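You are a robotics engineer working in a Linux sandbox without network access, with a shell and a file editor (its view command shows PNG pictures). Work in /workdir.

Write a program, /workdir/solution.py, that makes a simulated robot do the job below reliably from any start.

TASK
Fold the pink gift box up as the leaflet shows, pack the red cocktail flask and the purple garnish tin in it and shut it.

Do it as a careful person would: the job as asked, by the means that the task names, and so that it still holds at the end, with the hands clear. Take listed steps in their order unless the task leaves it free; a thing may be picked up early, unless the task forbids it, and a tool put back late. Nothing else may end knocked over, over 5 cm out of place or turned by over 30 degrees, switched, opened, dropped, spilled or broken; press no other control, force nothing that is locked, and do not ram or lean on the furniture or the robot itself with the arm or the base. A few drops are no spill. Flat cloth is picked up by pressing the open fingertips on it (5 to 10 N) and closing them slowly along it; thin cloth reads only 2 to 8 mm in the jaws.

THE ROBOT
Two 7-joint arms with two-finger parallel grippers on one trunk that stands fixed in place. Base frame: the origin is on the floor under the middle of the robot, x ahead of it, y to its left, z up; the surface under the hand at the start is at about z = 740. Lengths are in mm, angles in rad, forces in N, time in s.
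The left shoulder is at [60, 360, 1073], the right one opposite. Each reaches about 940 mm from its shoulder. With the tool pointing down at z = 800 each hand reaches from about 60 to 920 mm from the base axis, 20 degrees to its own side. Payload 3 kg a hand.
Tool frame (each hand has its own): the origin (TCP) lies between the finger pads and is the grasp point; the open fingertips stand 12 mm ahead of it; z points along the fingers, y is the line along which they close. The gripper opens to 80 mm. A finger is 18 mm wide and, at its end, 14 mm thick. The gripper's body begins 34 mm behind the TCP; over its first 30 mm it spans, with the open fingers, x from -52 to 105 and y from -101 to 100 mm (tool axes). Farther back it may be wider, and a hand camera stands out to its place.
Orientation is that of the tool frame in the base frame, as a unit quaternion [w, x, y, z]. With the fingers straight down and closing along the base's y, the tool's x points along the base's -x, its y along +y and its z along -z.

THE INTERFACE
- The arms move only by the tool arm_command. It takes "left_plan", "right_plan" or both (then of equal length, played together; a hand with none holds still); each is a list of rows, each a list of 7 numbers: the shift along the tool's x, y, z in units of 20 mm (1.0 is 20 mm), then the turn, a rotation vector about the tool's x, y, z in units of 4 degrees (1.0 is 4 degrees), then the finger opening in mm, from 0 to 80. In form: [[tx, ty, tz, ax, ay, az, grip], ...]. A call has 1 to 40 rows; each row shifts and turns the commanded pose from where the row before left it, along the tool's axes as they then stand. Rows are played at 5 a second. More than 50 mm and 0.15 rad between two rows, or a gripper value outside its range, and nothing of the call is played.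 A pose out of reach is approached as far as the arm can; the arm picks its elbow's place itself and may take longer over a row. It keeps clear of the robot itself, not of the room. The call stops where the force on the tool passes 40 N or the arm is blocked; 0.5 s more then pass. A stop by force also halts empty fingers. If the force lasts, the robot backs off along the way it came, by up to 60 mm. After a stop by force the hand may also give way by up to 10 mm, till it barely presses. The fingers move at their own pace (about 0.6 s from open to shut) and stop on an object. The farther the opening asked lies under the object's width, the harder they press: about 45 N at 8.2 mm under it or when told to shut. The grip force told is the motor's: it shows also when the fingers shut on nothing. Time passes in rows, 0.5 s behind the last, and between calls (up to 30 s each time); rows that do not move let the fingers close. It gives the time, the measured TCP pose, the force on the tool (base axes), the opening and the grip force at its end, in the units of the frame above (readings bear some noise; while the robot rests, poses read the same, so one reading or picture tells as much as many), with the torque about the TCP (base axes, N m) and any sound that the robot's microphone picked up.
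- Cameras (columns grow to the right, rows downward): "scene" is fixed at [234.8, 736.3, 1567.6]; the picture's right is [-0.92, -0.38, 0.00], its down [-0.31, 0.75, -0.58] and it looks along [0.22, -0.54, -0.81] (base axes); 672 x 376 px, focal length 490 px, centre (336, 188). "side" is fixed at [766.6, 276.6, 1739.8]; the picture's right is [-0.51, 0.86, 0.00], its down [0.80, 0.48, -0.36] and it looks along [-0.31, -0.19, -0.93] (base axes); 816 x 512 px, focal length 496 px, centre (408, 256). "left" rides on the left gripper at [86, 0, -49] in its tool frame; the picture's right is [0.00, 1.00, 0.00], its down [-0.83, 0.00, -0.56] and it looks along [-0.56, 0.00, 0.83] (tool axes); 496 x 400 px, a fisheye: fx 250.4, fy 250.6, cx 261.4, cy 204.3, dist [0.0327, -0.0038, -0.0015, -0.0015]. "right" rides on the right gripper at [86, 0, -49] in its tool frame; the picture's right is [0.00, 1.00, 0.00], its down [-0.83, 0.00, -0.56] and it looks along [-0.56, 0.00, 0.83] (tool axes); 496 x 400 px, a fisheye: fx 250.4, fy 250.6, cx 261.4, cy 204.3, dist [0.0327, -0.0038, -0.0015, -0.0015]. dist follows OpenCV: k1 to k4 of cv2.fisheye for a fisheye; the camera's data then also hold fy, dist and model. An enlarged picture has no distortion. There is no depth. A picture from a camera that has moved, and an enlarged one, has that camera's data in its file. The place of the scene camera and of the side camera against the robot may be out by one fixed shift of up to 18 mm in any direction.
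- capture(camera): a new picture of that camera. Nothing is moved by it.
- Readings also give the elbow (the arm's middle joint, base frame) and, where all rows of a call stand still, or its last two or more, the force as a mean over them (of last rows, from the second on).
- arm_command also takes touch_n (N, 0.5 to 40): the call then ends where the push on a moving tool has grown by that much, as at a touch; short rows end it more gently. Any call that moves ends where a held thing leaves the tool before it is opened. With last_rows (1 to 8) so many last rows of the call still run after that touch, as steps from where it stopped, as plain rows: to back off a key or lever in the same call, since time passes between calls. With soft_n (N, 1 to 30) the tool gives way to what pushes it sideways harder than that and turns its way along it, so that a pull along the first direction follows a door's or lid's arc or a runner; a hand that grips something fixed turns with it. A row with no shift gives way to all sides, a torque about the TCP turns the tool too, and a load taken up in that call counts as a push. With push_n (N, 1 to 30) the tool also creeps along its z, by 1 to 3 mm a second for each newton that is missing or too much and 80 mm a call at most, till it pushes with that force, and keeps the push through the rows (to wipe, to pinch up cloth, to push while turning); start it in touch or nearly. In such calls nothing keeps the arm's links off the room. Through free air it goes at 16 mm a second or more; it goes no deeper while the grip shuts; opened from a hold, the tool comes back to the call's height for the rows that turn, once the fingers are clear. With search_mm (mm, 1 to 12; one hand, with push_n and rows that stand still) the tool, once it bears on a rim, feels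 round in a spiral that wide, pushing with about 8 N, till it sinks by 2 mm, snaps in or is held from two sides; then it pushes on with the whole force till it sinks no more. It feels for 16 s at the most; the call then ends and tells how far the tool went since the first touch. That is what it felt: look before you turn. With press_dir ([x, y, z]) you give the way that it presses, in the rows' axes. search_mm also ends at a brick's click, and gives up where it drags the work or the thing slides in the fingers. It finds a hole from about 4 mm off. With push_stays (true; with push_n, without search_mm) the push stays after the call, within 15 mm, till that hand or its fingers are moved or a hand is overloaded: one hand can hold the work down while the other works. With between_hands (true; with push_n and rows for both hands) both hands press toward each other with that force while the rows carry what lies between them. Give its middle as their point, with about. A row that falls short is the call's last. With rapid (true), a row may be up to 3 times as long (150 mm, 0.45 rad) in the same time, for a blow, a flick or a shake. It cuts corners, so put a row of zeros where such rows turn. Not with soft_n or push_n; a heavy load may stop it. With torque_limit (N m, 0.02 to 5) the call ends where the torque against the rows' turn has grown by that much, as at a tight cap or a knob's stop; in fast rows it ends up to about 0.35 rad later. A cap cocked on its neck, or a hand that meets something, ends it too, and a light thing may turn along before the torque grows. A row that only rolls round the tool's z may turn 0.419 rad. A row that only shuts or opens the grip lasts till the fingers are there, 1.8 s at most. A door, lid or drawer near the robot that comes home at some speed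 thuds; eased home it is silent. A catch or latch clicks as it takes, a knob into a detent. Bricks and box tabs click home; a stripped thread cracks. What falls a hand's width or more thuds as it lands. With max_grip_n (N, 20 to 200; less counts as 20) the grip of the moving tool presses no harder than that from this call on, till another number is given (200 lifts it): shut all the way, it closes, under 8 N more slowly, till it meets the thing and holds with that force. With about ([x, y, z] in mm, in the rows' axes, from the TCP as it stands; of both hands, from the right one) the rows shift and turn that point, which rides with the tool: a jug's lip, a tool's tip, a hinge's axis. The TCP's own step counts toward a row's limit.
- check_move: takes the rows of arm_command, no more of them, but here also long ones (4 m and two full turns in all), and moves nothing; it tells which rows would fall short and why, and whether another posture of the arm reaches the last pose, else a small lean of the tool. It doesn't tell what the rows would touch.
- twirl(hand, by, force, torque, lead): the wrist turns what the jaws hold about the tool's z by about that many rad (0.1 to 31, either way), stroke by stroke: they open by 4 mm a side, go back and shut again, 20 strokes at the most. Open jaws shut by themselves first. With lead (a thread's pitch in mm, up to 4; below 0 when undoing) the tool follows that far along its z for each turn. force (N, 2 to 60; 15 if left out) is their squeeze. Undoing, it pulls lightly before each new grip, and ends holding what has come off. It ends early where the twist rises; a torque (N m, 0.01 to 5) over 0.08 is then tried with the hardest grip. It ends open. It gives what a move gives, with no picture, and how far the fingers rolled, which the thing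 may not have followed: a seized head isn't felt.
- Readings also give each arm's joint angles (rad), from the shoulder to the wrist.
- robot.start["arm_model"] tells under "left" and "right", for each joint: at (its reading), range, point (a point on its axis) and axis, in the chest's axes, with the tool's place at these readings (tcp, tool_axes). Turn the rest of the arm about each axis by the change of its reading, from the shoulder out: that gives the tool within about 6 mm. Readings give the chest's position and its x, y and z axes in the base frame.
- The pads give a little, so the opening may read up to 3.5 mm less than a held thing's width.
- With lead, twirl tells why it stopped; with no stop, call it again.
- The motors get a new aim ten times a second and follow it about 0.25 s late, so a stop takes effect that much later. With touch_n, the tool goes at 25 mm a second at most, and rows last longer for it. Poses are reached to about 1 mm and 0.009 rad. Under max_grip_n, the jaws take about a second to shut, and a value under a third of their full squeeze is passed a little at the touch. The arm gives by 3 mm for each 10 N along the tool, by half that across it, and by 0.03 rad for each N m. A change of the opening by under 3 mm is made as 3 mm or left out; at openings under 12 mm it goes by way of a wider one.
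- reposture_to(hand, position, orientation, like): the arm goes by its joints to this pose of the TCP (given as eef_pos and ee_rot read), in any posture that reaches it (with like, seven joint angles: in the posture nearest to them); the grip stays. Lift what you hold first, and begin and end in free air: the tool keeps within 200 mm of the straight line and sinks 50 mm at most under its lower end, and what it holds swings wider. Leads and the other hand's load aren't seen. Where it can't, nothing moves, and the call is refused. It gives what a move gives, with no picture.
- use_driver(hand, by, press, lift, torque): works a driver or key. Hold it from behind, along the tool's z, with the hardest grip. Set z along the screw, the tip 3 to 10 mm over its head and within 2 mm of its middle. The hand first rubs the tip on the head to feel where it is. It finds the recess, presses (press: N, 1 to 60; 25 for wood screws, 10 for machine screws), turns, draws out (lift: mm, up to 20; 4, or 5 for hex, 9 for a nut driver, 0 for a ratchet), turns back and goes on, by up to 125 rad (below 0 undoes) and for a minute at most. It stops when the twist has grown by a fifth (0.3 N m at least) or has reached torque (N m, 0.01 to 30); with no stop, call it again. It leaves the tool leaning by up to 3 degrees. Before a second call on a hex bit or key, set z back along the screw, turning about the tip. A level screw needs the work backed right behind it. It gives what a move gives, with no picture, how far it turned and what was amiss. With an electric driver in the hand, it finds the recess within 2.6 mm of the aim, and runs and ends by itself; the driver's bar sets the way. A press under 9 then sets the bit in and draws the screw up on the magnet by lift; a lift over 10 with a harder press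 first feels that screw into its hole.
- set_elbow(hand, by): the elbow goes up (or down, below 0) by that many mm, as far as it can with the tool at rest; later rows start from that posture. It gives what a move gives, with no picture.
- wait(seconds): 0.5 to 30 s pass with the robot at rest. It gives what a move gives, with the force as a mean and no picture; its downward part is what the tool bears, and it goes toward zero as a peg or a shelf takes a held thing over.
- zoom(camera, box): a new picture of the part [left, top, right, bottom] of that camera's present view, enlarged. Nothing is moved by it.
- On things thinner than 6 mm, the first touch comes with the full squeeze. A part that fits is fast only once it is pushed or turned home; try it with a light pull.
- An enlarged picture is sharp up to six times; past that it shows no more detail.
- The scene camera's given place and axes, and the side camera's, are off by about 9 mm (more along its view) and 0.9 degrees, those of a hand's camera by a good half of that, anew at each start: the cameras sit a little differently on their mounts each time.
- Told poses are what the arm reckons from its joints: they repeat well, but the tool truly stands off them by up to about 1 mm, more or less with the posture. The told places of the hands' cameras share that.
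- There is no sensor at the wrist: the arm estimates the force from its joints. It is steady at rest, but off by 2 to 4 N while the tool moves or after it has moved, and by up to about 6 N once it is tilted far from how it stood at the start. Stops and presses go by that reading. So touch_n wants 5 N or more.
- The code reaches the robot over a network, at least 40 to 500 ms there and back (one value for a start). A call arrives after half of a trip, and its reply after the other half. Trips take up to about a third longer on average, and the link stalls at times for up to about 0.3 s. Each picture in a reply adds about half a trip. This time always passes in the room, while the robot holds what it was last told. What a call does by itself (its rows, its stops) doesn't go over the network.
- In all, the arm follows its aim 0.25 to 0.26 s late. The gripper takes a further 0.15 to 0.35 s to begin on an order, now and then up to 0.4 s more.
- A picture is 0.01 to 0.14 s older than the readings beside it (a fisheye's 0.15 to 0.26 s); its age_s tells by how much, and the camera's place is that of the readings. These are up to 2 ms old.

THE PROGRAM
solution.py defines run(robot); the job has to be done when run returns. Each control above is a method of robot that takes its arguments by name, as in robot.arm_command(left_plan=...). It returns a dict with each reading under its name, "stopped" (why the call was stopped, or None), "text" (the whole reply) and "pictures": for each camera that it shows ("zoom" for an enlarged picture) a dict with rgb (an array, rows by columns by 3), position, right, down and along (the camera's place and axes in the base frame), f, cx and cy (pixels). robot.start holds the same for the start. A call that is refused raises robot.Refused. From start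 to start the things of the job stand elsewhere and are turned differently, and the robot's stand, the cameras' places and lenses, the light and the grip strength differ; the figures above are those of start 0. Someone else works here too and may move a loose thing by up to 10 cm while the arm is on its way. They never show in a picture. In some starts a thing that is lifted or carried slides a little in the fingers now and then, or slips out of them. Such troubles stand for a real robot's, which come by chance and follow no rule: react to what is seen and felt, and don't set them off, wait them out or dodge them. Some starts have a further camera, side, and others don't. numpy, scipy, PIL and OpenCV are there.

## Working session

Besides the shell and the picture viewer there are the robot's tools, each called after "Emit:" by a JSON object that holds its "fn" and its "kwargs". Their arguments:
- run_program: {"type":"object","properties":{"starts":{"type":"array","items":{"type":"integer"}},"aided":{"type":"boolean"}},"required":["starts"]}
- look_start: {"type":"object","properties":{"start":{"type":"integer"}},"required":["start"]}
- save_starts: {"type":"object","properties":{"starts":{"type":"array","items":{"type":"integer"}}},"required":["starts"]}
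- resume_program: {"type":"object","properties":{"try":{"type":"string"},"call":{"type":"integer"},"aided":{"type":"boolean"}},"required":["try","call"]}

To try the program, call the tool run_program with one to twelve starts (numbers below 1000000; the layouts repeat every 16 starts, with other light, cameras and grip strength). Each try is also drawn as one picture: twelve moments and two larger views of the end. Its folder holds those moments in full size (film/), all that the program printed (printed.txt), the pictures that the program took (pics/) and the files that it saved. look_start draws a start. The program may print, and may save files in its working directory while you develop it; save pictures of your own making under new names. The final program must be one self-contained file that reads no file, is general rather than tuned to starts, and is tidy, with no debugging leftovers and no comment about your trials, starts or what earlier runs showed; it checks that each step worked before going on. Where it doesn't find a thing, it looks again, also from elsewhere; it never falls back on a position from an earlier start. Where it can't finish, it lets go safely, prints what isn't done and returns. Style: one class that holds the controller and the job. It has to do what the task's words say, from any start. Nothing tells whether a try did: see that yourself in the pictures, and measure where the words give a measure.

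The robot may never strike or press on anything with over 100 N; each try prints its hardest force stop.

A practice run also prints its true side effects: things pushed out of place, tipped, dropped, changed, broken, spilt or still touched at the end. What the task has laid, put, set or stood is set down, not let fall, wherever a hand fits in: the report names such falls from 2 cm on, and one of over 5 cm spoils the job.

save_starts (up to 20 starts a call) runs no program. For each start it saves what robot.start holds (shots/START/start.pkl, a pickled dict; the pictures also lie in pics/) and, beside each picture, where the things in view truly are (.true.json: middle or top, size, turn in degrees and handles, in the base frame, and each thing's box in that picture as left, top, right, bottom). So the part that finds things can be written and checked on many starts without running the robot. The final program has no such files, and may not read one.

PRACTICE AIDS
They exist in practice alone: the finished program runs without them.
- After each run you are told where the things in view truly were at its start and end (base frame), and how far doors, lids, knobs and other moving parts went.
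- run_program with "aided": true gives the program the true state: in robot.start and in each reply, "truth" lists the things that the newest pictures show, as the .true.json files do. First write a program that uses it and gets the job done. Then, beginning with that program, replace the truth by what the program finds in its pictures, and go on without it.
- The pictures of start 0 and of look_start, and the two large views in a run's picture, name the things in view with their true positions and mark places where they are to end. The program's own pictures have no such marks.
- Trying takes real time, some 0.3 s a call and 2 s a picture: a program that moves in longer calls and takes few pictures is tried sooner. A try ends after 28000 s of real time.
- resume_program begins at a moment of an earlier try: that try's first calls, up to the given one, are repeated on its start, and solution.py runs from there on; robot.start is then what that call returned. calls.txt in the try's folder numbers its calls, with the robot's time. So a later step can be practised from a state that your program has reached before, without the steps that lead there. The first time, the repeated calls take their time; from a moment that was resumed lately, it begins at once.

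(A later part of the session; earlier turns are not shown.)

```bash
cd /workdir; cat src/e_job.py
```

```text
    # ------------------------------------------------------------ the flask and the tin

    @staticmethod
    def footprint(name, middle, heading):
        """Points that cover the flask or the tin as seen from above."""
        width, length = THINGS[name]
        grid = np.stack(np.meshgrid(np.linspace(-0.5, 0.5, 11) * length, np.linspace(-0.5, 0.5, 7) * width), -1)
        points = grid.reshape(-1, 2)
        if name == 'flask':
            points = np.vstack([points, [length / 2 + CAP / 2, 0], [length / 2 + CAP, 0]])
        else:
            points = points * np.minimum(1, width / 2 / (np.linalg.norm(points, axis=1, keepdims=True) + 1e-9))
        return middle + points @ rot(UP, heading)[:2, :2].T

    def room(self, name, points):
        """How far points are from the other thing."""
        others = [self.footprint(other, *found) for other, found in self.things.items() if other != name]
        return cdist(points, np.vstack(others)).min()

    def hand_fits(self, name, place, axes, box):
        """Whether an open hand can come down to this pose past the other thing and the points of the box."""
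        tips = [(place + axes @ [0, sign * 45, TIP])[:2] for sign in (1, -1)]
        x, y, z = ((box - place) @ axes).T
        inward = np.array([*(SHOULDER['right'] - place[:2]), 0]) @ axes[:, :2]
        joint = 88 * inward / np.linalg.norm(inward)
        wrist = (np.hypot(x - joint[0], y - joint[1]) < 58) & (z < -150)
        body = (np.abs(x) < 40) & (np.abs(y) < 106) & (z < -30)
        camera = (x > -58) & (x < 110) & (np.abs(y) < 45) & (z < -30)
        fingers = (np.abs(x) < 12) & (np.abs(y) < 56) & (z < TIP)
        return not np.any(wrist | body | camera | fingers) and self.room(name, tips) > 10

    def grips(self, hand, name, middle, heading, box, lean=0, height=HIGH_GRIP):
        """The poses in which a hand fits round a thing that lies there, the handiest first."""
        away = (middle - SHOULDER[hand]) / np.linalg.norm(middle - SHOULDER[hand])
        headings = (heading, heading + 180) if name == 'flask' else range(0, 360, 15)
        liked, slant = away if lean else unit(200), unit(lean)[1]
        for camera in sorted(headings, key=lambda h: -unit(h) @ liked):
            axes = rot(UP, camera) @ rot((0, 1, 0), -lean) @ upright(0)
            place = [*(middle + 6 * slant * unit(camera)), TABLE + height + PAD_HALF * slant] - axes[:, 2] * TIP
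            if (not lean or unit(camera) @ away > 0.5) and self.hand_fits(name, place, axes, box):
                yield place, axes

    def inside(self, name, middle, heading):
        """Whether a thing that lies there is within the walls of the box."""
        local = (self.footprint(name, middle, heading) - self.at(0, 0, 0)[:2]) @ self.axes[:2, :2]
        return bool(np.all(np.abs(local) < 80))

    def at_station(self, folds):
        """The outline of the box as it will stand where it is folded."""
        return self.outline({**self.state, **dict(zip(POSE, [*self.station, 90])), **folds})

    def leeway(self, name, middle, heading):
        """How far a thing that lies there is from the card at its station; 0 where the box is to slide."""
        points, card = self.footprint(name, middle, heading), self.at_station({})
        hull = cv2.convexHull(card[card[:, 2] < TABLE + 45, :2].astype(np.float32))
        beside = -max(cv2.pointPolygonTest(hull, point, True) for point in points.tolist())
        if beside <= 0:
            return beside
        poses = np.linspace([self.state[key] for key in POSE], [*self.station, 180 - 90 * self.facing], 10)[1:]
        swept = np.vstack([self.outline({**self.state, **dict(zip(POSE, pose))}) for pose in poses])
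        return beside if cdist(points, swept[swept[:, 2] < TABLE + 45, :2]).min() > 6 else 0

    def handy(self, name, middle, heading):
        """Whether the right hand will be able to take a thing from there while the lid stands open."""
        return (np.linalg.norm(middle - SHOULDER['right']) < REACH
                and any(self.grips('right', name, middle, heading, self.at_station(OPEN_BOX) + [10, -10, 0])))

    def grasp(self, hand, name, leans=(0,), height=HIGH_GRIP):
        """A pose in which a hand reaches a thing with its fingertips at this height, or None."""
        for lean in leans:
            poses = self.grips(hand, name, *self.things[name], self.outline(self.state), lean, height)
            for place, axes in islice(poses, 4):
                beyond = place + [*(place[:2] - SHOULDER[hand]) / 200, 0]
                if self.feasible((hand, next(self.routes(hand, (beyond, axes), 76)))):
                    return place, axes
        return None

    def pick(self, hand, name, leans=(0,), height=HIGH_GRIP):
        """Take a thing up off the table, looking again on the way down; gives the pose it was taken in."""
        for _ in range(4):
            pose = self.grasp(hand, name, leans, height)
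            if pose is None:
                raise RuntimeError(f'the {name} is out of reach')
            self.travel(hand, (pose[0] + UP * 100, pose[1]), 76)
            if self.find(name, hand) > 12:
                continue
            place, axes = self.grasp(hand, name, leans, height) or pose
            if Rotation.from_matrix(axes.T @ pose[1]).magnitude() > 0.6:
                continue
            self.move(hand, [(place + UP * 100, axes), (place + UP * 30, axes)], step=25, rest=2)
            if self.find(name, hand) > 8 or self.aim[hand][0][2] > place[2] + 50:
                continue
            self.move(hand, [(place, axes)], step=5, touch_n=12)
            if abs(self.grip(hand, 40) - THINGS[name][0]) > 5:
                self.let_go(hand, 76)
                raise RuntimeError(f'the fingers missed the {name}')
            self.move(hand, [(place + UP * 15, axes)], step=8)
            return place, axes
        raise RuntimeError(f'the {name} does not stay in one place')

    def put(self, hand, pose, opening):
        """Lower the held thing until it stands, and let it go."""
        place, axes = pose
        self.move(hand, [(np.array([*place[:2], self.aim[hand][0][2]]), axes)])
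        try:
            self.move(hand, [(place + UP * 4, axes)], step=5, touch_n=10)
        except RuntimeError:
            if self.aim[hand][0][2] > place[2] + 12:
                raise
        else:
            self.move(hand, [(place - UP * 0.5, axes)], step=1.5, rest=1)
        self.grip(hand, opening)
        self.rise(hand, 70)

    def lay_down(self, hand, place, axes):
        """Carry the held thing, low over the table, to a pose and leave it there."""
        self.travel(hand, (place + UP * 15, axes), 40, lowest=55, margin=45)
        self.put(hand, (place, axes), 76)

    def bring(self, hand, name, source, deliver):
        """Deliver the held thing; if that fails with the thing still in hand, put it back."""
        try:
            deliver()
        except RuntimeError:
            if self.opening[hand] < THINGS[name][0] and self.width(hand) > 44:
                self.lay_down(hand, *source)
            raise

    def free_spots(self, hand, name):
        """Places on the bare table where a thing is out of the way, and its turn there; the best first."""
        middle, heading = self.things[name]
        wood = np.max([self.plan_view(view, 'wood') for view in next(self.overviews())], 0)
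        bare = cv2.erode((wood > 0.5).astype(np.uint8), np.ones((5, 5), np.uint8))
        own, corner = self.footprint(name, middle, heading), np.array([self.edge, self.table_end])
        reach = max(REACH, np.linalg.norm(middle - SHOULDER[hand]))
        spots = [np.array([x, y]) for x in np.arange(corner[0], 900, 10) for y in np.arange(corner[1], 200, 10)]
        spots = sorted((spot for spot in spots if np.linalg.norm(spot - SHOULDER[hand]) < reach),
                       key=lambda spot: np.linalg.norm(spot - middle))

        def suits(spot):
            points = self.footprint(name, spot, heading + turn)
            if np.linalg.norm(spot - SHOULDER['right']) > REACH - 2 * spare or np.any(points < corner + 12 + spare):
                return False
            rows, columns = ((points - np.array(AREA)[:, 0]) / CELL).round().astype(int).T
            return (np.all((bare[rows, columns] > 0) | (cdist(points, own).min(1) < 35))
                    and self.room(name, points) > 20 + spare
                    and self.leeway(name, spot, heading + turn) > LEEWAY + 3 + spare
                    and (not handy or self.handy(name, spot, heading + turn)))
        demands = (True,) if self.leeway(name, middle, heading) > LEEWAY else (True, False)
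        for handy, spare, turn in product(demands, (16, 8, 0), (0, 45, -45, 90) if name == 'flask' else (0,)):
            yield from ((spot, turn) for spot in islice(filter(suits, spots), 1))

    def set_aside(self, name):
        """Move a thing over the table to a better place, if there is one."""
        def moved(pose):
            place, axes = self.swung(pose, np.array([*self.things[name][0], 0]), UP, turn)
            return place + [*(spot - self.things[name][0]), 0], axes
        self.park()
        hand, pose = next(((hand, pose) for hand in HANDS[::-1] if (pose := self.grasp(hand, name, LEANS, LOW_GRIP))),
                          (None, None))
        if pose is None:
            if name == 'flask':     # the tin may leave no room for the fingers
                self.set_aside('tin')
            raise RuntimeError(f'the {name} is out of reach')
        for spot, turn in self.free_spots(hand, name):
            goal = moved(pose)
            if (self.hand_fits(name, *goal, self.outline(self.state))
                    and self.feasible((hand, next(self.routes(hand, goal, 76))))):
                source = self.pick(hand, name, LEANS, LOW_GRIP)
                self.bring(hand, name, source, lambda: self.lay_down(hand, *moved(source)))
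                self.rise(hand, 30)
                self.find(name, hand)
                self.park('left')
                return

    def slot(self, name, sign):
        """Where a thing goes in the box, and the hand's azimuth; sign tells which end the cap is at."""
        if name == 'flask':
            return (20, -sign * CAP / 2), 90
        grid = [(u, v) for u in range(-40, 41, 10) for v in range(-40, 41, 10)]
        for spot in sorted(grid, key=lambda p: np.hypot(p[0] + 40, p[1])):
            middle = self.at(*spot, 0)[:2]
            flask = self.footprint('flask', *self.things['flask'])
            for azimuth in (15, 90):
                across = unit(azimuth + 90) * (59 + PAD_THICK) / 2
                tips = np.array([spot + across, spot - across])
                clear = cdist([self.at(*tip, 0)[:2] for tip in tips], flask).min() > 12
                if clear and np.abs(tips).max() < 62 and cdist([middle], flask).min() > 29:
                    return spot, azimuth
        raise RuntimeError('there is no room for the tin in the box')

    def pack(self, name):
        """Lay a thing in the open box."""
        self.release()
        if self.tries:
            self.find(name)
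        if self.inside(name, *self.things[name]):
            return
        if not self.grasp('right', name):
            self.square_up(shift=110)
            self.set_aside(name)
        self.square_up()
        self.look('left')
        source = self.pick('right', name)
        spot, azimuth = self.slot(name, np.sign(unit(self.things[name][1]) @ source[1][:2, 0]))

        def deliver():
            self.travel('right', self.tool((*spot, 85), azimuth), 40, lowest=55, margin=45)
            if self.observe('left') > 25:
                raise RuntimeError('the box has been moved')
            self.put('right', self.tool((*spot, 11.5), azimuth), 59)
        self.bring('right', name, source, deliver)
        self.move('right', [(*self.tool((*spot, 130), azimuth), 80)], rest=2)
        self.find(name)

    # ------------------------------------------------------------ the job

    def calibration_views(self):
        """Pictures of the flat blank by both hands, from several heights and sides."""
        over = {}
        for hand, u in zip(HANDS, sorted((60 * self.facing, -230 * self.facing), reverse=True)):
            out = self.at(u, 0, 0)[:2] - [30, 0] - SHOULDER[hand]
            over[hand] = np.array([*(SHOULDER[hand] + out * min(1, 730 / np.linalg.norm(out))), TABLE])
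        for heading, height in ((180, 230), (255, 150), (180, 100), (105, 150)):
            self.play({hand: [(over[hand] + UP * height, upright(heading), 80.0)] for hand in HANDS}, rest=2)
            yield from (self.capture(hand) for hand in HANDS)

    def survey(self):
        """Find the blank and the table, and learn from the blank how the cameras sit on the hands."""
        self.state.update(dict.fromkeys(MOUNT, 0.0))
        loose = {'x': 20.0, 'y': 20.0, 'yaw': 5.0, **MOUNT}
        for wide in self.overviews():
            rough = self.search_table(wide, self.state)
            if self.refine(wide, rough, loose, (20, 14, 9, 5, 3))[3] > 0.7:
                break
        else:
            raise RuntimeError('the blank is not to be seen')
        self.state = rough
        views = list(self.calibration_views())
        state = self.refine(views, rough, loose, (20, 14, 9, 5, 3, 3))[0]
        if any(self.refine([view], state, {'x': 0.1}, (3,))[3] < 0.75 for view in views):
            raise RuntimeError('the pictures of the blank do not agree')
        self.state = state
        self.edge, self.table_end = self.find_table(wide + views[:4])
        self.things = {name: found for name in THINGS if (found := self.find_thing(wide + views[:4], name))}

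    def choose_station(self):
        """Choose where to fold the box: by the table's edge, in reach and, if it can be, clear of the things."""
        x = self.edge + 91
        farthest = min(np.sqrt(REACH ** 2 - (x + 45) ** 2) - 285, np.sqrt(REACH ** 2 - (x - 50) ** 2) - 390)
        roomy = 0.3 * x + 15        # farther left, the left forearm would be in the right hand's way
        places = [np.array([x, min(y, farthest)]) for y in roomy + np.arange(0, 31, 10)]
        for self.station in places + places[:1]:
            if not self.awkward():
                break

    def hindering(self):
        """The things that are in the way, the worst first."""
        leeway = {name: self.leeway(name, *self.things[name]) for name in THINGS}
        return sorted((name for name in THINGS if leeway[name] < LEEWAY), key=leeway.get)

    def awkward(self):
        """The things that are in the way, and then those that could not be packed from where they lie."""
        return list(dict.fromkeys(self.hindering() + [n for n in THINGS if not self.handy(n, *self.things[n])]))

    def make_room(self):
        """Look where the things lie now, and move those that lie awkwardly."""
        self.release()
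        self.park()
        for name in THINGS:
            self.find(name)
        for name in self.awkward():
            self.set_aside(name)
        if self.hindering():
            raise RuntimeError(f'the {self.hindering()[0]} is still in the way')

    def stand_clear(self):
        """Take both hands off the work, the holding one last."""
        for hand in sorted(HANDS, key=lambda name: name == self.holder):
            try:
                if hand == self.holder:
                    self.release()
                elif self.aim[hand][0][2] < TABLE + 120 or self.opening[hand] == 0:
                    self.let_go(hand, back=20)
            except RuntimeError as trouble:
                print(f'The {hand} hand does not come free: {trouble}')
        self.park()

    def step(self, what, action, done=None, panels=()):
        """Do something until the pictures show that it is done; after trouble, start from a fresh look."""
        for self.tries in range(4):
            try:
                if done is None or not done():
                    action()
                if done is None or done():
                    return
                print(f'{what}: not done yet')
            except RuntimeError as trouble:
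                print(f'{what}: {trouble}')
                self.stand_clear()
                if self.station is not None:
                    self.find_box(self.side(1), *panels)
        raise RuntimeError(f'could not {what}')

    def fold_step(self, what, action, least, *panels):
        """A step that is done once these panels stand at that angle or more."""
        self.step(what, action, lambda: all(self.state[name] >= least for name in panels), panels)

    def prepare(self):
        self.step('survey the table', self.survey)
        for name in set(THINGS) - set(self.things):
            self.find(name)
        self.choose_station()
        if self.awkward():
            self.step('make room', self.make_room)

    def fold_sides(self):
        self.fold_step('raise the near side', self.raise_near_side, 32, self.side(1))
        self.fold_step('raise the far side', self.raise_far_side, 32, self.side(-1))
        self.fold_step('set the sides upright', self.set_sides, 66, self.side(1), self.side(-1))
        self.step('turn the blank round', self.turn_round, lambda: self.facing > 0)

    def fold_ears(self):
        for su, kind in ((1, 'front ear'), (-1, 'back ear')):
            for sv in (-1, 1):
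                name = part(kind, sv)
                self.fold_step(f'fold in a {kind}', lambda: self.fold_ear(name, su, sv), 66, name)

    def fold_front(self):
        self.fold_step('raise the front wall', self.raise_front, 30, 'front')
        self.clicks = 0
        self.step('lock the front wall', self.roll_front, lambda: self.clicks and self.state['front'] > 80, ('front',))

    def fold_back(self):
        self.step('make room', self.make_room)
        for sv in (1, -1, 1):
            self.fold_step('crease a wing', lambda: self.crease_wing(sv), 85, part('wing', sv))
        self.fold_step('crease the flap', self.crease_flap, 35, 'flap')
        self.step('raise the back wall', self.raise_back, lambda: self.state['back'] > 32, ('back', 'lid', 'flap'))

    def pack_things(self):
        for name in THINGS:
            self.step(f'pack the {name}', lambda: self.pack(name), lambda: self.inside(name, *self.things[name]))

    def shut_box(self):
        self.step('shut the lid', self.shut_lid, lambda: self.lid_slope() < 5 and abs(self.state['back'] - 90) < 9,
                  ('back', 'lid', 'flap'))

    def run(self):
        stages = [('finding the things', self.prepare), ('the sides', self.fold_sides),
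                  ('the ears', self.fold_ears), ('the front wall', self.fold_front),
                  ('the back wall and the lid', self.fold_back), ('packing', self.pack_things),
                  ('shutting the box', self.shut_box)]
        try:
            while stages:
                stages[0][1]()
                stages.pop(0)
            print('The box is folded, packed and shut.')
        except RuntimeError as trouble:
            print(f'Stopped: {trouble}. Not done: {", ".join(what for what, _ in stages)}.')
        try:
            self.stand_clear()
        except RuntimeError as trouble:
            print(f'The hands stay where they are: {trouble}')


def run(robot):
    GiftBoxJob(robot).run()
```

```bash
cd /workdir; cat src/c_move.py
```

```text
    # ------------------------------------------------------------ arms

    def call(self, control, **arguments):
        """Use one of the robot's controls and keep its readings."""
        try:
            reply = getattr(self.robot, control)(**arguments)
        except self.robot.Refused as refusal:
            raise RuntimeError(f'the robot refused: {refusal}') from refusal
        if 'left_eef_pos' in reply:
            self.reading = reply
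            self.clicks += sum(line.count('click') for line in reply['text'].splitlines() if line.startswith('heard'))
        return reply

    def pose(self, hand):
        """Measured place and turn of a tool."""
        w, x, y, z = self.reading[hand + '_ee_rot']
        return np.array(self.reading[hand + '_eef_pos'], float), Rotation.from_quat([x, y, z, w]).as_matrix()

    def force(self, hand):
        return np.array(self.reading.get(hand + '_mean force', self.reading[hand + '_ft_force']))

    def width(self, hand):
        return self.reading[hand + '_gripper_width']

    def tip_height(self, hand):
        """How far the lowest edge of a hand's fingertips is above the table."""
        place, axes = self.pose(hand)
        reach = np.abs(axes[2, :2]) @ [PAD_HALF, (self.width(hand) + PAD_THICK) / 2]
        return place[2] + TIP * axes[2, 2] - reach - TABLE

    def rows(self, hand, way, step, turn):
        """Rows that take a hand along a way of (place, turn) or (place, turn, opening)."""
        (place, axes), opening, rows = self.aim[hand], self.opening[hand], []
        for goal, goal_axes, *change in way:
            opening = change[0] if change else opening
            spin = Rotation.from_matrix(axes.T @ goal_axes).as_rotvec()
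            count = max(1, int(np.ceil(max(np.linalg.norm(goal - place) / step, np.linalg.norm(spin) / turn))))
            for _ in range(count):
                rows.append([*(axes.T @ (goal - place) / count / 20), *(np.degrees(spin) / count / 4), opening])
                axes = axes @ Rotation.from_rotvec(spin / count).as_matrix()
            place, axes = goal, goal_axes
        return [[float(value) for value in row] for row in rows], opening

    def play(self, ways, step=40.0, turn=0.14, rest=0, **options):
        """Move hands along their ways together, then rest for some rows; raises if they are stopped."""
        plans = {}
        for hand, way in ways.items():
            plans[hand], self.opening[hand] = self.rows(hand, way, step, turn)
            self.aim[hand] = way[-1][:2] if way else self.aim[hand]
        length = max(map(len, plans.values())) + rest
        for hand, plan in plans.items():
            plan += [[0.0] * 6 + [float(self.opening[hand])]] * (length - len(plan))
        for first in range(0, length, 40):
            try:
                reply = self.call('arm_command', **options,
                                  **{hand + '_plan': plan[first:first + 40] for hand, plan in plans.items()})
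                if reply['stopped'] or 'out of reach' in reply['text']:
                    raise RuntimeError(reply['stopped'] or 'a pose is out of reach')
            except RuntimeError:
                self.aim.update({hand: self.pose(hand) for hand in ways})
                raise

    def move(self, hand, way, **options):
        self.play({hand: way}, **options)

    def grip(self, hand, opening):
        """Open or shut the fingers; gives how far apart they end."""
        self.opening[hand] = opening
        self.move(hand, [], rest=2)
        return self.width(hand)

    def dwell(self, seconds):
        self.call('wait', seconds=seconds)

    def feasible(self, *legs):
        """Whether the arms can follow these (hand, way) legs, one hand after the other."""
        for step, turn in ((50, 0.15), (100, 0.3), (250, 0.7), (1000, 1.5)):
            parts = [self.rows(hand, way, step, turn)[0] for hand, way in legs]
            if sum(map(len, parts)) <= 40:
                break
        plans = {hand + '_plan': [row if other == hand else [0.0] * 6 + [float(self.opening[hand])]
                                  for (other, _), rows in zip(legs, parts) for row in rows]
                 for hand, _ in legs}
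        return not any('short' in key for key in self.call('check_move', **plans))

    @staticmethod
    def heading(hand, axes):
        """Where a hand's camera points round the vertical, counted within the range of its wrist."""
        low = -55 if hand == 'left' else 55
        return (np.degrees(np.arctan2(axes[1, 0] + axes[0, 1], axes[0, 0] - axes[1, 1])) - low) % 360 + low

    def routes(self, hand, goal, opening, lowest=130.0, margin=60.0):
        """Ways to a pose over the top of the box: straight, then by the hand's own side."""
        top = max(TABLE + lowest, self.outline(self.state)[:, 2].max() + margin)
        own = self.axes[:, 0] * (1 if hand == 'left' else -1)

        def raised(pose, extra=0.0):
            return np.array([*pose[0][:2], max(pose[0][2], top + extra)]), pose[1]

        def aside(pose):
            return pose[0] + own * max(0, 200 - own @ (pose[0] - self.at(0, 0, 0))), pose[1]

        def across(start, end):
            first, last = self.heading(hand, start[1]), self.heading(hand, end[1])
            halfway = [((start[0] + end[0]) / 2, upright((first + last) / 2))] if abs(first - last) > 100 else []
            return [(*pose, opening) for pose in halfway + [end]]
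        for extra in (0, 80):
            start, end = raised(self.aim[hand], extra), raised(goal, extra)
            yield [start, *across(start, end), goal]
            yield [start, aside(start), *across(aside(start), aside(end)), end, goal]

    def straighten(self, hand):
        """Bring an elbow, which wanders as the arm moves, back to where it keeps the arm clear of the other one."""
        joints, place = np.array(self.reading[hand + '_joint angles']), self.pose(hand)[0]
        twist = joints[2] - ELBOW_OUT[hand]
        if np.linalg.norm(place - PARK[hand]) < 20 and hand in self.home and abs(twist) > 0.6:
            like = self.home[hand]
        else:
            like = joints + np.clip(twist, -0.5, 0.5) * np.array([np.cos(joints[1]), 0, -1, 0, 0, 0, 0])
        free = place[2] > TABLE + 90 and np.linalg.norm(place - self.pose(OTHER[hand])[0]) > 200
        if free and abs(twist) > 0.15:
            with suppress(RuntimeError):
                self.call('reposture_to', hand=hand, position=place.tolist(),
                          orientation=list(self.reading[hand + '_ee_rot']), like=like.tolist())
            self.aim[hand] = self.pose(hand)

    def travel(self, hand, goal, opening=80.0, **options):
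        """Go to a pose in free air by the first route that is open; a twisted arm goes by its place of rest."""
        twisted = abs(self.reading[hand + '_joint angles'][2]) > 1.1 and self.width(hand) < self.opening[hand] + 5
        if twisted and goal[0] is not PARK[hand]:
            with suppress(RuntimeError):
                self.park(hand)
        self.straighten(hand)
        for way in self.routes(hand, goal, opening, **options):
            if self.feasible((hand, way)):
                self.move(hand, way, rest=2)
                self.aim[hand] = self.pose(hand)
                return
        raise RuntimeError(f'the {hand} hand finds no way')

    def rise(self, hand, height):
        """Take the load off a hand and lift it straight up."""
        place, axes = self.pose(hand)[0], self.aim[hand][1]
        self.move(hand, [(place, axes), (place + UP * height, axes)])

    def let_go(self, hand, opening=36.0, back=35.0, up=60.0):
        """Open the fingers, draw them back along themselves and lift the hand away."""
        self.move(hand, [(self.pose(hand)[0], self.aim[hand][1])])
        self.grip(hand, max(opening, self.opening[hand]))
        place, axes = self.aim[hand]
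        place = place - axes[:, 2] * back
        outward = self.axes[:, 0] * -(axes[:, 2] @ self.axes[:, 0])     # the way it leans, from the other hand
        self.move(hand, [(place, axes), (place + (UP + 2 * outward) * up, axes)])

    def release(self):
        """The holding hand lets the card go."""
        hand, self.holder = self.holder, None
        if hand and self.pinching:
            self.let_go(hand)
            if self.state['inner'] < 80:    # only the locked front keeps the wall from springing back
                self.state[self.side(1)] = min(self.state[self.side(1)], 76.0)
        elif hand:
            self.rise(hand, 90)

    def park(self, *hands):
        """Take hands up to their places of rest."""
        for hand in hands or sorted(HANDS, key=lambda name: -self.aim[name][0][2]):
            if np.linalg.norm(self.aim[hand][0] - PARK[hand]) > 20:
                self.travel(hand, (PARK[hand], DOWN))
                self.home.setdefault(hand, np.array(self.reading[hand + '_joint angles']))

    # ------------------------------------------------------------ poses at the box

    @property
    def facing(self):
        """1 while the front of the box points to the robot's left, else -1."""
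        return 1 if unit(self.state['yaw'])[1] >= 0 else -1

    @property
    def axes(self):
        """The box's axes, turned so that u points to the robot's left and v toward it."""
        return rot(UP, self.state['yaw'] + 90 * (1 - self.facing))

    def at(self, u, v, z):
        return np.array([self.state['x'], self.state['y'], TABLE]) + self.axes @ np.array([u, v, z], float)

    def side(self, sv):
        """Name of the near (1) or the far (-1) side wall."""
        return part('side', sv * self.facing)

    def tool(self, point, azimuth, lean_u=0.0, lean_v=0.0, spot=(0, 0, TIP)):
        """The pose that puts a spot of the tool on a point of the box.

        The camera points along the azimuth (0 is +u); the wrist leans toward +u and +v.
        """
        axes = self.axes @ rot((1, 0, 0), -lean_v) @ rot((0, 1, 0), lean_u) @ upright(azimuth)
        return self.at(*point) - axes @ np.array(spot, float), axes

    def on_tips(self, point, azimuth, lean):
        """The pose whose lowest edge of the fingertips is at a point."""
        slope = self.tool(point, azimuth, lean)[1][2, 0]
        return self.tool(point, azimuth, lean, spot=(-PAD_HALF * np.sign(round(slope, 2)), 0, TIP))

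    def along_u(self, u, z, lean, offset, v=0.0):
        """The pose with the fingers closing along u and this offset from between their tips at (u, z)."""
        sign = np.sign(self.tool((0, 0, 0), 90, lean)[1][:, 1] @ self.axes[:, 0])
        return self.tool((u, v, z), 90, lean, spot=(0, sign * offset, TIP))

    def astride(self, u, azimuth, angle, radius, lean=0.0):
        """The pose astride the near side wall when that stands at an angle."""
        v, z = np.array([SIDE_V, CREASE_Z]) + radius * unit(angle)
        return self.tool((u, v, z), azimuth, lean, 90 - angle, (0, 0, 0))

    @staticmethod
    def swung(pose, centre, axis, degrees):
        """A pose turned about an axis through a centre."""
        turn = rot(axis, degrees)
        return centre + turn @ (pose[0] - centre), turn @ pose[1]

    # ------------------------------------------------------------ looking

    def capture(self, hand):
        return self.make_view(hand, self.call('capture', camera=hand)['pictures'][hand])

    def fit(self, views, state, panels=()):
        """Fit the box's pose and folds to views; gives the state, or None if they do not bear it out."""
        spread = {'x': 8.0, 'y': 8.0, 'yaw': 3.0}
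        spread.update({name: 2.0 for name in PANELS if state[name] > 10})
        for last in (False, True):
            fitted = self.scan(views, self.refine(views, state, spread, (14, 9, 5))[0], panels)
            fitted, _, count, share = self.refine(views, fitted, {**spread, **dict.fromkeys(panels, 5.0)}, (5, 3, 3))
            if count >= 40 and share >= 0.66:
                return fitted
            if not last:
                state = self.slide(views, state)
        return None

    def observe(self, hand, *panels):
        """Measure the box, above all these panels, from where a hand is; gives how far it had moved."""
        state = self.fit([self.capture(hand)], self.state, panels)
        if state is None:
            raise RuntimeError('the box does not look as it should')
        moved = np.hypot(state['x'] - self.state['x'], state['y'] - self.state['y'])
        moved += 2 * abs(state['yaw'] - self.state['yaw'])
        self.state = state
        return moved

    def viewpoint(self, hand, end=False):
        """The pose at a hand's own end of the box from which it sees the work."""
        if hand == 'left':
            return self.tool((210, 20, 140), 0)
        if self.state['back'] > 8:
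            return self.tool((-200, 70, 260), 90)
        return self.tool((-390, 40, 140), 135) if end else self.tool((-200, 20, 140), 180)

    def look(self, hand, *panels, end=False):
        """Take a hand to its viewpoint, the other one out of its way, and measure the box."""
        viewpoint, other = self.viewpoint(hand, end), OTHER[hand]
        if other != self.holder and np.linalg.norm(viewpoint[0] - self.aim[other][0]) < 150:
            self.travel(other, self.viewpoint(other))
        if np.linalg.norm(viewpoint[0] - self.aim[hand][0]) > 15:
            self.travel(hand, viewpoint)
        self.observe(hand, *panels)

    def approach(self, hand, goal, opening):
        """Travel to a pose over the box and make sure that the box is still there."""
        self.travel(hand, goal, opening)
        if self.observe(hand) > 25:
            raise RuntimeError('the box has been moved')

    def overviews(self):
        """Pairs of pictures of the table from above, each from other places."""
        self.park()
        for shift in ((0, 0, 0), (120, -120, 40), (60, 120, 40), (-70, 0, 80)):
            self.play({hand: [(LOOKOUT[hand] + shift, DOWN)] for hand in HANDS}, rest=2)
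            yield [self.capture(hand) for hand in HANDS]

    def find_box(self, *panels):
        """Find the box again from above, wherever it is."""
        for views in self.overviews():
            state = self.fit(views, self.state, panels) or self.fit(views, self.search_table(views, self.state), panels)
            if state:
                self.state = state
                return
        raise RuntimeError('the box is not to be seen')

    def find(self, name, hand='right'):
        """Find the flask or the tin, first from where a hand is."""
        found = self.find_thing([self.capture(hand)], name)
        if not found:
            found = next(filter(None, (self.find_thing(views, name) for views in self.overviews())), None)
        if not found:
            raise RuntimeError(f'the {name} is not to be seen')
        moved = np.linalg.norm(found[0] - self.things[name][0]) if name in self.things else np.inf
        self.things[name] = found
        return moved
```

```bash
cd /workdir; cat src/d_hold.py
```

```text
    # ------------------------------------------------------------ holding and moving the box

    def press(self, hand, spot, azimuth, lean, opening, level=2.8):
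        """Press the fingertips on the card with about 25 N and leave them there."""
        def above(height):
            return self.on_tips((*spot, level + height), azimuth, lean)
        self.approach(hand, above(70), opening)
        self.move(hand, [above(5.2)], rest=1)
        unloaded = self.force(hand)[2]
        self.move(hand, [above(-0.3)], step=1.4)
        self.holder, self.pinching = hand, False
        place, axes = self.aim[hand]
        homeward = np.array([*(SHOULDER[hand] - place[:2]), 0])
        downward = 0.28 * homeward / np.linalg.norm(homeward) - UP   # a loaded arm slides outward
        depth = 6.0
        for _ in range(3):
            self.move(hand, [(place + downward * depth, axes)], step=1.2, rest=1)
            missing = 25 - (self.force(hand)[2] - unloaded)
            if missing < 3:
                return
            depth += min(8, missing / 2)
        if missing > 12:
            raise RuntimeError('the fingers press on nothing')

    def pinch_side(self, hand, u, azimuth, radius=47.0, lean=0.0):
        """Take the near side wall between the fingers; gives the angle at which the tool stands."""
        def goal(back):
            angle = min(self.state[self.side(1)], 90.0)
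            tilt = max(angle, 56.0)     # any flatter, and the hand would meet the table
            axes = self.astride(u, azimuth, tilt, radius, lean)[1]
            return self.astride(u, azimuth, (2 * angle + tilt) / 3, radius, lean)[0] - axes[:, 2] * back, axes
        self.approach(hand, goal(60), 36)
        self.move(hand, [goal(35), goal(0)], rest=1)
        self.holder, self.pinching = hand, True
        if not 1.2 < self.grip(hand, 0) < 5:
            raise RuntimeError('the fingers missed the side wall')
        return np.clip(self.state[self.side(1)], 56, 90)

    def swing_side(self, hand, u, azimuth, first, last, radius=47.0, lean=0.0):
        """Turn the near side wall, held in the fingers, about its crease."""
        angles = np.linspace(first, last, int(abs(last - first) / 6) + 2)[1:]
        self.move(hand, [self.astride(u, azimuth, a, radius, lean) for a in angles], rest=1)
        self.state[self.side(1)] = last

    def clamp(self, hand):
        """One hand holds the near side wall upright and down; the other is ready at its end."""
        if self.holder == hand and self.pinching:
            return
        self.release()
        self.look(OTHER[hand], self.side(1))
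        u, azimuth, lean = (48, 0, 30) if hand == 'left' else (-56, 180, -20)
        tilt = self.pinch_side(hand, u, azimuth, 42, lean)
        self.swing_side(hand, u, azimuth, tilt, 90, 42, lean)
        self.swing_side(hand, u, azimuth, 90, 90, 38, lean)
        self.observe(OTHER[hand])

    def carry(self, hand, centre, goal, degrees, step=15.0):
        """Turn the held box about a point of it while that point goes to a goal."""
        start, way = self.aim[hand], []
        for share in np.linspace(0, 1, 9 + int(abs(degrees) / 8))[1:]:
            place, axes = self.swung(start, centre, UP, degrees * share)
            way.append((place + (goal - centre) * share, axes))
        if not self.feasible((hand, way)):
            raise RuntimeError('the box cannot be taken there')
        x, y, _ = goal + rot(UP, degrees) @ (self.at(0, 0, 0) - centre)
        self.move(hand, way, step=step, turn=0.07, rest=1)
        self.state.update(x=x, y=y, yaw=(self.state['yaw'] + degrees) % 360)

    def square_up(self, shift=0.0):
        """Slide the box by its near side wall to the place where both arms can work on it."""
        def askew():
            return 180 - 90 * self.facing - self.state['yaw'] % 360
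        goal = np.array([*self.station, TABLE]) + [0, shift, 0]
        for _ in range(3):
            if np.all(np.abs(goal - self.at(0, 0, 0)) < [11, 13, 1]) and abs(askew()) < 4:
                return
            self.release()
            angle = max(self.state[self.side(1)], 56)
            holds = [('right', -55, 180, 0), ('right', -60, 180, -15)]
            holds.insert(0 if angle > 66 else 2, ('left', 0, 0, 0))
            for hand, u, azimuth, lean in holds[self.tries % 2:] + holds[:self.tries % 2]:
                self.park(OTHER[hand])
                over, pinch = (self.astride(u, azimuth, angle, radius, lean) for radius in (107, 47))
                place, axes = self.swung(pinch, self.at(0, 0, 0), UP, askew())
                way = next(self.routes(hand, over, 36)) + [pinch, (place + goal - self.at(0, 0, 0), axes)]
                if self.feasible((hand, way)):
                    break
            else:
                raise RuntimeError('neither hand can bring the box to its place')
            self.pinch_side(hand, u, azimuth, lean=lean)
            self.carry(hand, self.at(0, 0, 0), goal, askew())
            self.release()
            self.look(hand, self.side(1))
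        raise RuntimeError('the box does not come to its place')

    def turn_round(self):
        """Lift the blank by a side wall and turn it so that its lid lies to the right."""
        self.square_up()
        self.release()
        self.park('right')
        tilt = self.pinch_side('left', 60, 0)
        self.swing_side('left', 60, 0, tilt, tilt - 5)
        middle = self.at(60, 0, 0)
        clear = np.array([self.edge + 40, middle[1], TABLE + 35])    # of what stands farther back
        down = np.array([self.edge + 88, self.station[1] - 60, TABLE])
        stops = [middle, middle + UP * 35, clear, clear, down + UP * 35, down + UP]
        askew = 270 - self.state['yaw']
        for start, goal, degrees in zip(stops, stops[1:], (0, askew, 180, 0, 0)):
            self.carry('left', start, goal, degrees)
        self.release()
        self.look('left', self.side(1), self.side(-1))

    # ------------------------------------------------------------ folding

    def fold(self, hand, name, crease, out, along, azimuth, length, opening, top, seconds, spread=None):
        """Fold a panel of the held card up to the top angle and keep it there for some seconds.

        The crease is given by a point, the way out from it and the way along it.
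        With spread, the fingers open wide and move that far back along the panel.
        """
        crease, out, along = (self.axes @ [*vector, 0.0] for vector in (crease, out, along))
        level = self.tool((0, 0, 0), azimuth)[1]
        half = (opening + PAD_THICK) / 2
        corner = np.array([-PAD_HALF * np.sign(level[:, 0] @ out), half * np.sign(level[:, 1] @ along), TIP])

        def finger(which, distance, height, roll=0.0, lead=0.0):
            """Pose with a fingertip that far out; roll lifts finger 1, and lead puts it ahead."""
            axes = rot(np.cross(out, along), lead) @ rot(np.cross(along, UP), roll) @ level
            tip = self.at(0, 0, height) + crease + out * distance + along * half * which
            return tip - axes @ (corner * [1, which, 1]), axes

        def bent(angle):
            share = 0.0 if spread is None else ramp(angle, 55, 95)
            wider = (80 - opening) * share
            if angle >= 90:
                distance, height = (length - 10) * unit(angle) + CARD_HALF * unit(angle - 90) + [0, CREASE_Z]
            else:
                distance = length * unit(angle)[0] + CARD_HALF
                height = np.interp(angle, (49, 90), (0.62 * length, length - 10 + CREASE_Z))
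            place, axes = finger(-1, distance, height)
            return place - along * ((spread or 0) * share + wider / 2), axes, opening + wider

        angle = self.state[name]
        if angle < 20:
            self.prise(hand, finger, length, opening)
        else:
            distance, height = length * unit(angle)
            self.travel(hand, finger(-1, max(distance, 0) + 8, min(0.57 * length, height - 10)), opening)
        first = max(56, min(angle, top))
        self.move(hand, [bent(a) for a in np.linspace(first, top, int((top - first) / 6) + 2)], step=10, rest=1)
        self.dwell(seconds)
        place, axes, _ = bent(min(top, 90))
        place = place + out * (8 + length * max(0, unit(0.52 * top)[0]))
        self.move(hand, [bent(a) for a in np.arange(top, 95, -15)] + [(place, axes), (place + UP * 60, axes)], step=14)
        self.state[name] = 0.56 * top

    def prise(self, hand, finger, length, opening):
        """Lift the edge of a flat panel by friction with one finger and slip the other under it."""
        bite, lift, lead = 5.5 + self.tries, 7.0, 3.0
        outside = length + 5
        self.travel(hand, finger(1, outside, 6, -1, lead), opening)
        self.move(hand, [finger(1, outside, z, -1, lead) for z in (6, -2.5)], step=1.3)
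        floor = self.tip_height(hand)
        if floor < -1.3:        # the panel juts out over the table's edge
            x, y, _ = self.aim[hand][0]
            floor = -1.0 if max(self.edge - x, self.table_end - y) > 28 else 0.5 + 0.4 * self.tries
        self.move(hand, [finger(1, r, floor + 0.3, -1, lead) for r in np.linspace(outside, length - bite, 12)])
        roll = np.degrees(np.arcsin((lift - 1) / (opening + PAD_THICK)))
        inner = np.sqrt(length ** 2 - lift ** 2) - bite
        way = [finger(1, length - bite, floor + lift / 2, (roll - 1) / 2, lead),
               finger(1, inner, floor + lift, roll, lead), finger(1, inner, floor + lift, roll),
               finger(-1, inner, floor + 1.5, roll, -lead)]
        for angle in range(17, 50, 8):
            cos, sin = unit(angle)
            fade = (49 - angle) / 40
            way.append(finger(-1, (length - bite) * cos, min(0.62 * length, length * sin - lift + 1),
                              roll * fade, -lead * fade))
        self.move(hand, way)

    def first_holds(self):
        """Ways to hold the flat blank that leave its near side to the other hand, the best first."""
        for hold_u, hold_v, lean, work_u in ((-45, -25, -35, 30), (-30, -52, -35, 20), (-60, -25, -45, 20)):
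            for holder, sign in (('right', 1), ('left', -1)):
                hold = (hold_u * sign, hold_v), 90 - 90 * sign, lean * sign
                over, down = (self.on_tips((*hold[0], z), *hold[1:]) for z in (120, -5))
                work = [self.tool((work_u * sign, v, z), 90) for v, z in ((150, 130), (143, 0), (115, 28), (88, 38))]
                if self.feasible((holder, next(self.routes(holder, over, 80)) + [down]), (OTHER[holder], work)):
                    yield holder, hold, work_u * sign, sign

    def raise_near_side(self):
        self.release()
        self.park()
        choice = next(self.first_holds(), None)
        if not choice:
            raise RuntimeError('the blank is out of reach')
        holder, hold, u, sign = choice
        self.press(holder, *hold, 80)
        self.look(OTHER[holder])
        self.fold(OTHER[holder], self.side(1), (u, SIDE_V), (0, 1), (sign, 0), 90, WALL, 60, 84, 4)
        self.look(OTHER[holder], self.side(1))

    def raise_far_side(self):
        self.release()
        self.square_up()
        self.look('left')
        self.press('right', (-40, 50), 180, -20, 16)
        self.observe('left')
        self.fold('left', self.side(-1), (38, -SIDE_V), (0, -1), (-1, 0), 90, WALL, 40, 85, 2)
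        self.look('left', self.side(-1))

    def set_sides(self):
        """Bend both side walls far inward, so that they stay nearly upright."""
        self.release()
        self.square_up()
        self.look('left')
        tilt = self.pinch_side('right', -40, 180)
        self.swing_side('right', -40, 180, tilt, 127)
        self.dwell(8)
        self.swing_side('right', -40, 180, 127, 78)
        self.release()
        self.clamp('right')
        self.observe('left', self.side(-1))
        self.fold('left', self.side(-1), (45, -SIDE_V), (0, -1), (1, 0), 90, WALL, 0, 135, 8)
        self.look('left', self.side(-1))
        self.release()
        self.look('right', self.side(1))

    def fold_ear(self, name, su, sv):
        """Sweep an ear round into the box with the closed fingers."""
        hand = 'left' if su > 0 else 'right'
        if self.holder != OTHER[hand]:
            self.square_up()
            self.clamp(OTHER[hand])
        height = 23 if sv > 0 else 15
        cos, sin = unit(self.state[self.side(sv)])
        crease = np.array([EAR_U * su, sv * (SIDE_V + height * cos / sin), height])

        def behind(angle, gap=0.0):
            ahead, outward = (np.array([*(unit(a) * [su, -sv]), 0]) for a in (angle, angle - 90))
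            rest = (90 - angle) * (sv < 0)
            azimuth = 90 - su * (90 + rest)
            x, y, _ = np.abs(self.tool(crease, azimuth)[1].T @ self.axes @ outward)
            offset = CARD_HALF + gap + PAD_HALF * x + 19 * y
            point = crease + 40 * ahead + offset * outward
            cramped = max(0, CRAMPED - np.linalg.norm(self.at(*point)[:2] - SHOULDER[hand]))
            aside = su * 9 * ramp(angle, 70, 130) * (sv > 0)    # from the holding hand
            return self.tool(point, azimuth, aside, sv * max(0, rest) / 15 - cramped / 3.6)
        self.travel(hand, behind(0, 10 + (WALL + 1 - height) * max(0, cos)), 0)
        self.move(hand, [behind(a) for a in np.linspace(0, 142, 19)], turn=0.145, rest=1)
        self.dwell(7)
        self.move(hand, [behind(a) for a in np.linspace(142, 90, 5)] + [behind(90, 20)])
        self.state[name] = 82.0
        self.look(hand, name)

    def raise_front(self):
        """Tip the box, slip a finger under the front strip and stand the front wall up."""
        self.clamp('right')
        held = self.aim['right']
        tipped = [self.swung((held[0] + UP * 4, held[1]), self.at(-79, 0, 0), self.axes[:, 1], -angle)
                  for angle in np.linspace(0, 14, 5)]
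        self.travel('left', self.along_u(225, 20, 42, 40))
        self.move('right', tipped, rest=1)
        self.move('left', [self.along_u(160, 20, 42, 40)], step=15, rest=1)
        self.move('right', tipped[::-1] + [held], rest=1)
        arc = (25, 80, 42), (37, 78, 40), (50, 76, 34), (62, 74, 26), (75, 72, 16), (88, 72, 8), (94, 72, 6)
        self.move('left', [self.along_u(*(radius * unit(angle) + [END_U, CREASE_Z]), lean, 40)
                           for angle, radius, lean in arc], rest=1)
        self.dwell(5)
        self.move('left', [self.along_u(*pose, 40) for pose in ((100, 76, 6), (150, 85, 10), (190, 130, 20))])
        self.state['front'] = 50.0
        self.look('left', 'front')

    def roll_front(self):
        """Roll the inner wall over the front ears, squeeze it against the front wall and lock its tabs."""
        def rolled(rim, inner, radius, lean, gap=None):
            """The outer finger lies on the inner wall; given a gap, the other one closes in behind the front."""
            hinge = np.array([END_U, WALL + CREASE_Z]) + 6.8 * unit(90 + rim)
            normal, closing = unit(rim + inner), unit(-lean)
            point = hinge + radius * unit(90 + rim + inner) + CARD_HALF * normal
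            point += PAD_THICK * closing * (normal @ closing > 0.1)
            opening = 55.0 if gap is None else float(([83 + gap, 55] - point) @ closing)
            return *self.along_u(*point, lean, -opening / 2), opening

        def squeeze(pose, step=6):
            """The wall gives way between the fingers, which the robot takes for a loss of grip."""
            for _ in range(4):
                try:
                    return self.move('left', [pose], step=step, rest=3)
                except RuntimeError as stop:
                    if 'left the tool' not in str(stop):
                        raise
        self.clamp('right')
        if self.state['rim'] < 10:
            way = [self.along_u(u, z, 20, -27.5 - PAD_THICK) for u, z in ((178, 60), (150, 66), (120, 74), (95, 75))]
            self.travel('left', way[0], 55)
            self.move('left', way[1:] + [rolled(0, 0, 14, 20)], step=12)
            self.move('left', [rolled(*fold, 20) for fold in ((15, 8, 14), (30, 10, 15), (45, 10, 19))], step=3, rest=1)
            self.move('left', [rolled(*fold, 20) for fold in ((54, 12, 30), (58, 14, 38))], step=5, rest=1)
            # drawing back eases the front wall off the ears, which would else stand under the strip
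            self.move('left', [rolled(*fold, 20) for fold in ((62, 14, 31), (72, 14, 30), (85, 17, 31))], step=4, rest=1)
        else:       # the strip is bent already and has sprung back
            way = [self.along_u(u, z, lean, 40) for u, z, lean in ((150, 36, 32), (112, 38, 30), (85, 42, 22))]
            self.travel('left', way[0])
            self.move('left', way[1:], step=8, rest=1)
        self.state.update(rim=55.0, inner=55.0)
        for fold in ((92, 23, 38, 16, 3), (92, 38, 41, 12, 1), (92, 53, 42, 7, 0)):
            squeeze(rolled(*fold))
        self.release()
        self.travel('right', self.viewpoint('right'))
        for firmness in (2, 5, 8):      # leaning inward, the fingers lift the tabs as they drag over the base
            for fold in ((95, 62, 45, -16, 0), (70, 110, 46, -16, -firmness), (70, 110, 43, -6, -firmness),
                         (70, 110, 42, 0, -2)):
                squeeze(rolled(*fold))
            if self.width('left') < 12:
                squeeze(self.along_u(78.1, 1, 0, 0), 2)     # the palm presses the tabs into their slots
            if self.clicks:
                break
        self.grip('left', 40)
        if self.clicks:     # free of the fingers, the inner wall can sink the rest of the way
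            self.rise('left', 3)
            squeeze(self.along_u(77, 0, 0, 0), 2)
        self.rise('left', 100)
        if self.clicks:
            walls = ['front', 'rim', 'inner'] + [part(kind, sv) for kind in ('side', 'front ear') for sv in (1, -1)]
            self.state.update(dict.fromkeys(walls, 90.0))
        self.look('left', 'front')

    def crease_wing(self, sv):
        """Bend a wing of the lid so far that it stays upright."""
        name = part('wing', sv)
        self.release()
        self.square_up()
        self.look('right', end=True)
        self.press('left', (-178, -45 * sv), 180, 35, 0)
        self.observe('right')
        detour = [self.tool((-370, -121, 140), 90)] if sv < 0 else []     # round the left arm
        self.move('right', detour, rest=1)
        self.fold('right', name, (-226, sv * WING_V), (0, sv), (1, 0), 90, WING, 24, 158, 16, 26)
        self.move('right', detour, rest=1)
        self.release()
        self.look('right', part('wing', 1), part('wing', -1), end=True)

    def crease_flap(self):
        self.release()
        self.look('right', end=True)
        self.press('left', (-178, 0), 180, 35, 60)
        self.observe('right')
        self.fold('right', 'flap', (FLAP_U, 0), (-1, 0), (0, 1), 180, FLAP, 50, 90, 3)
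        self.release()
        self.look('right', 'flap', end=True)

    def raise_back(self):
        """Take the flap between the fingers and, with the lid kept taut, swing the back wall upright."""
        def holding(angle, lean, taut=0.0, radius=24.0):
            crease = np.array([-END_U, CREASE_Z]) + (WALL + LID + taut) * unit(180 - angle)
            return self.along_u(*(crease + radius * unit(90 - lean)), lean, 0, v=-44)
        self.square_up()
        self.clamp('left')
        start = self.state['back']
        lean = max(-20, start + self.state['flap'] - 90)
        self.travel('right', holding(start, lean, radius=64), 60)
        self.move('right', [holding(start, lean)], step=15, rest=1)
        if not 1.2 < self.grip('right', 0) < 5:
            raise RuntimeError('the fingers missed the flap')
        self.move('right', [holding(*pose, 4) for pose in np.linspace((start, lean), (96, 0), 14)], step=13, rest=1)
        self.dwell(14)
        self.move('right', [holding(*pose, 1) for pose in np.linspace((96, 0), (46, 46), 8)], step=25, rest=1)
        self.dwell(3)       # this bends the flap in again
        self.move('right', [holding(*pose, 1) for pose in np.linspace((46, 46), (44, 8), 4)], step=25, rest=1)
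        self.state.update(back=44.0, flap=52.0)
        self.let_go('right', 50, 45, 10)
        self.look('right', 'back', 'flap')

    # ------------------------------------------------------------ shutting

    def lid_slope(self):
        """How far the lid stands open."""
        return 180 - self.state['back'] - self.state['lid']

    def on_lid(self, slope, rear=None, lean=25.0):
        """Pose with one finger on the lid at this slope and, if given, the other one at u = rear."""
        closing, normal = unit(lean), unit(90 + slope)
        hinge = np.array([-81.0, WALL + CREASE_Z]) + CARD_HALF * normal
        if rear is None:
            point = hinge + 138 * unit(slope) - (80 + PAD_THICK) * closing
        else:
            point = rear, hinge[1] + max(-(rear - hinge[0] + span * closing[0]) * normal[0] / normal[1]
                                         - span * closing[1] for span in (80, 80 + PAD_THICK))
        return self.along_u(*point, -lean, -40)

    def bring_lid_over(self):
        """Push the lid up from behind and over the box, while the left hand holds the box."""
        def behind(slope, opening):
            bent = (rest - slope) * (0.08 if lid < 15 else 0.45)    # a crease that was bent before gives more
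            hinge = np.array([-END_U, CREASE_Z]) + WALL * unit(max(90, slope + lid + bent))
            lean = -np.clip(slope - flap - 42, 25, 68)              # so that the flap stays clear of the palm
            if slope > 98:
                point = hinge + (LID + CARD_HALF) * unit(slope) - 12 * unit(79 - lean)
            else:
                point = hinge + 138 * unit(slope) + CARD_HALF * unit(90 + slope)
            return *self.along_u(*point, lean, opening / 2 + PAD_THICK), opening
        self.square_up()
        self.clamp('left')
        self.observe('right', 'back', 'lid', 'flap')
        lid, flap, rest = self.state['lid'], self.state['flap'], self.lid_slope()
        way = [behind(slope, 80 * (1 - ramp(slope, 84, 98)))
               for slope in np.linspace(rest + 8, 68, int((rest - 60) / 6) + 2)]
        place, axes, opening = way[0]
        self.travel('right', (place - axes[:, 2] * 70, axes), opening, lowest=280)
        self.move('right', way, step=12, rest=1)
        self.state.update(back=90.0, lid=22.0)
        self.holder = None
        place, axes = self.pose('left')[0], self.aim['left'][1]
        self.move('left', [(place, axes)])
        self.grip('left', 30)
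        self.move('left', [(place - axes[:, 2] * 35, axes), (*self.tool((220, 20, 130), 0, 25), 80)])

    def lower_lid(self):
        """Bring the lid down, wings inside, until its flap is just above the front wall."""
        if self.lid_slope() > 62:
            self.bring_lid_over()
        else:
            self.travel('left', self.tool((220, 20, 130), 0, 25))
            self.travel('right', self.on_lid(max(self.lid_slope() + 10, 30), -97))
        slopes = [a for a in (55, 50, 45, 38, 30, 24) if a < max(self.lid_slope() + 10, 30)]
        self.move('right', [self.on_lid(a, -97) for a in slopes], step=8, rest=1)
        self.move('right', [self.on_lid(20, rear, 27.5) for rear in (-92, -82.9)], step=4, rest=1)
        self.state.update(back=90.0, lid=69.0)

    def tuck_flap(self):
        """Lower the lid further while one finger steers its flap in behind the front wall."""
        def tip_at(u, z):
            return self.tool((u, 0, z), 0, 25, spot=(-PAD_HALF, 0, TIP))

        def on_flap(angle, radius, gap=0.0):
            crease = np.array([-END_U, WALL + CREASE_Z]) + LID * unit(20)
            return tip_at(*(crease + radius * unit(20 - angle) + (CARD_HALF + gap) * unit(110 - angle)))
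        self.observe('left', 'lid')
        if not 60 < self.state['lid'] < 80:
            raise RuntimeError('the lid has not come down')
        self.aim['left'] = self.pose('left')
        self.move('left', [(*on_flap(25, 34, 22), 0), on_flap(40, 34, 4)], step=15)
        self.move('left', [on_flap(*pose) for pose in ((60, 36), (75, 35), (95, 34), (113, 33))], step=5, rest=1)
        unloaded = self.force('right')[2]
        for slope, u, z in ((16, 61, 72), (12, 64, 68), (9, 69, 66)):
            self.play({'right': [self.on_lid(slope, -82.9, slope + 7.5)], 'left': [tip_at(u, z)]},
                      step=4, turn=0.03, rest=1)
        self.move('left', [self.tool((100, 0, 80), 0, 25), self.tool((160, 0, 120), 0, 25)], step=12)
        return self.force('right')[2] - unloaded < 12

    def shut_lid(self):
        """Shut the lid and hold it down until the card has settled."""
        ajar = self.lid_slope() < 14
        if ajar:
            self.travel('right', self.on_lid(20, -88, 27.5))
        else:
            self.lower_lid()
        if ajar or self.tuck_flap():
            self.move('right', [self.on_lid(a, -82.9, a + 7.5) for a in (9, 5, 2, 0.5)], step=3, turn=0.02, rest=1)
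            self.dwell(8)
        place, axes = self.aim['right']
        self.move('right', [(place + self.axes @ shift, axes) for shift in ((-5, 0, 10), (-20, 0, 100))], step=8)
        self.state.update(back=89.0, lid=91.0, flap=88.0)
        self.look('right', 'back', 'lid')
```

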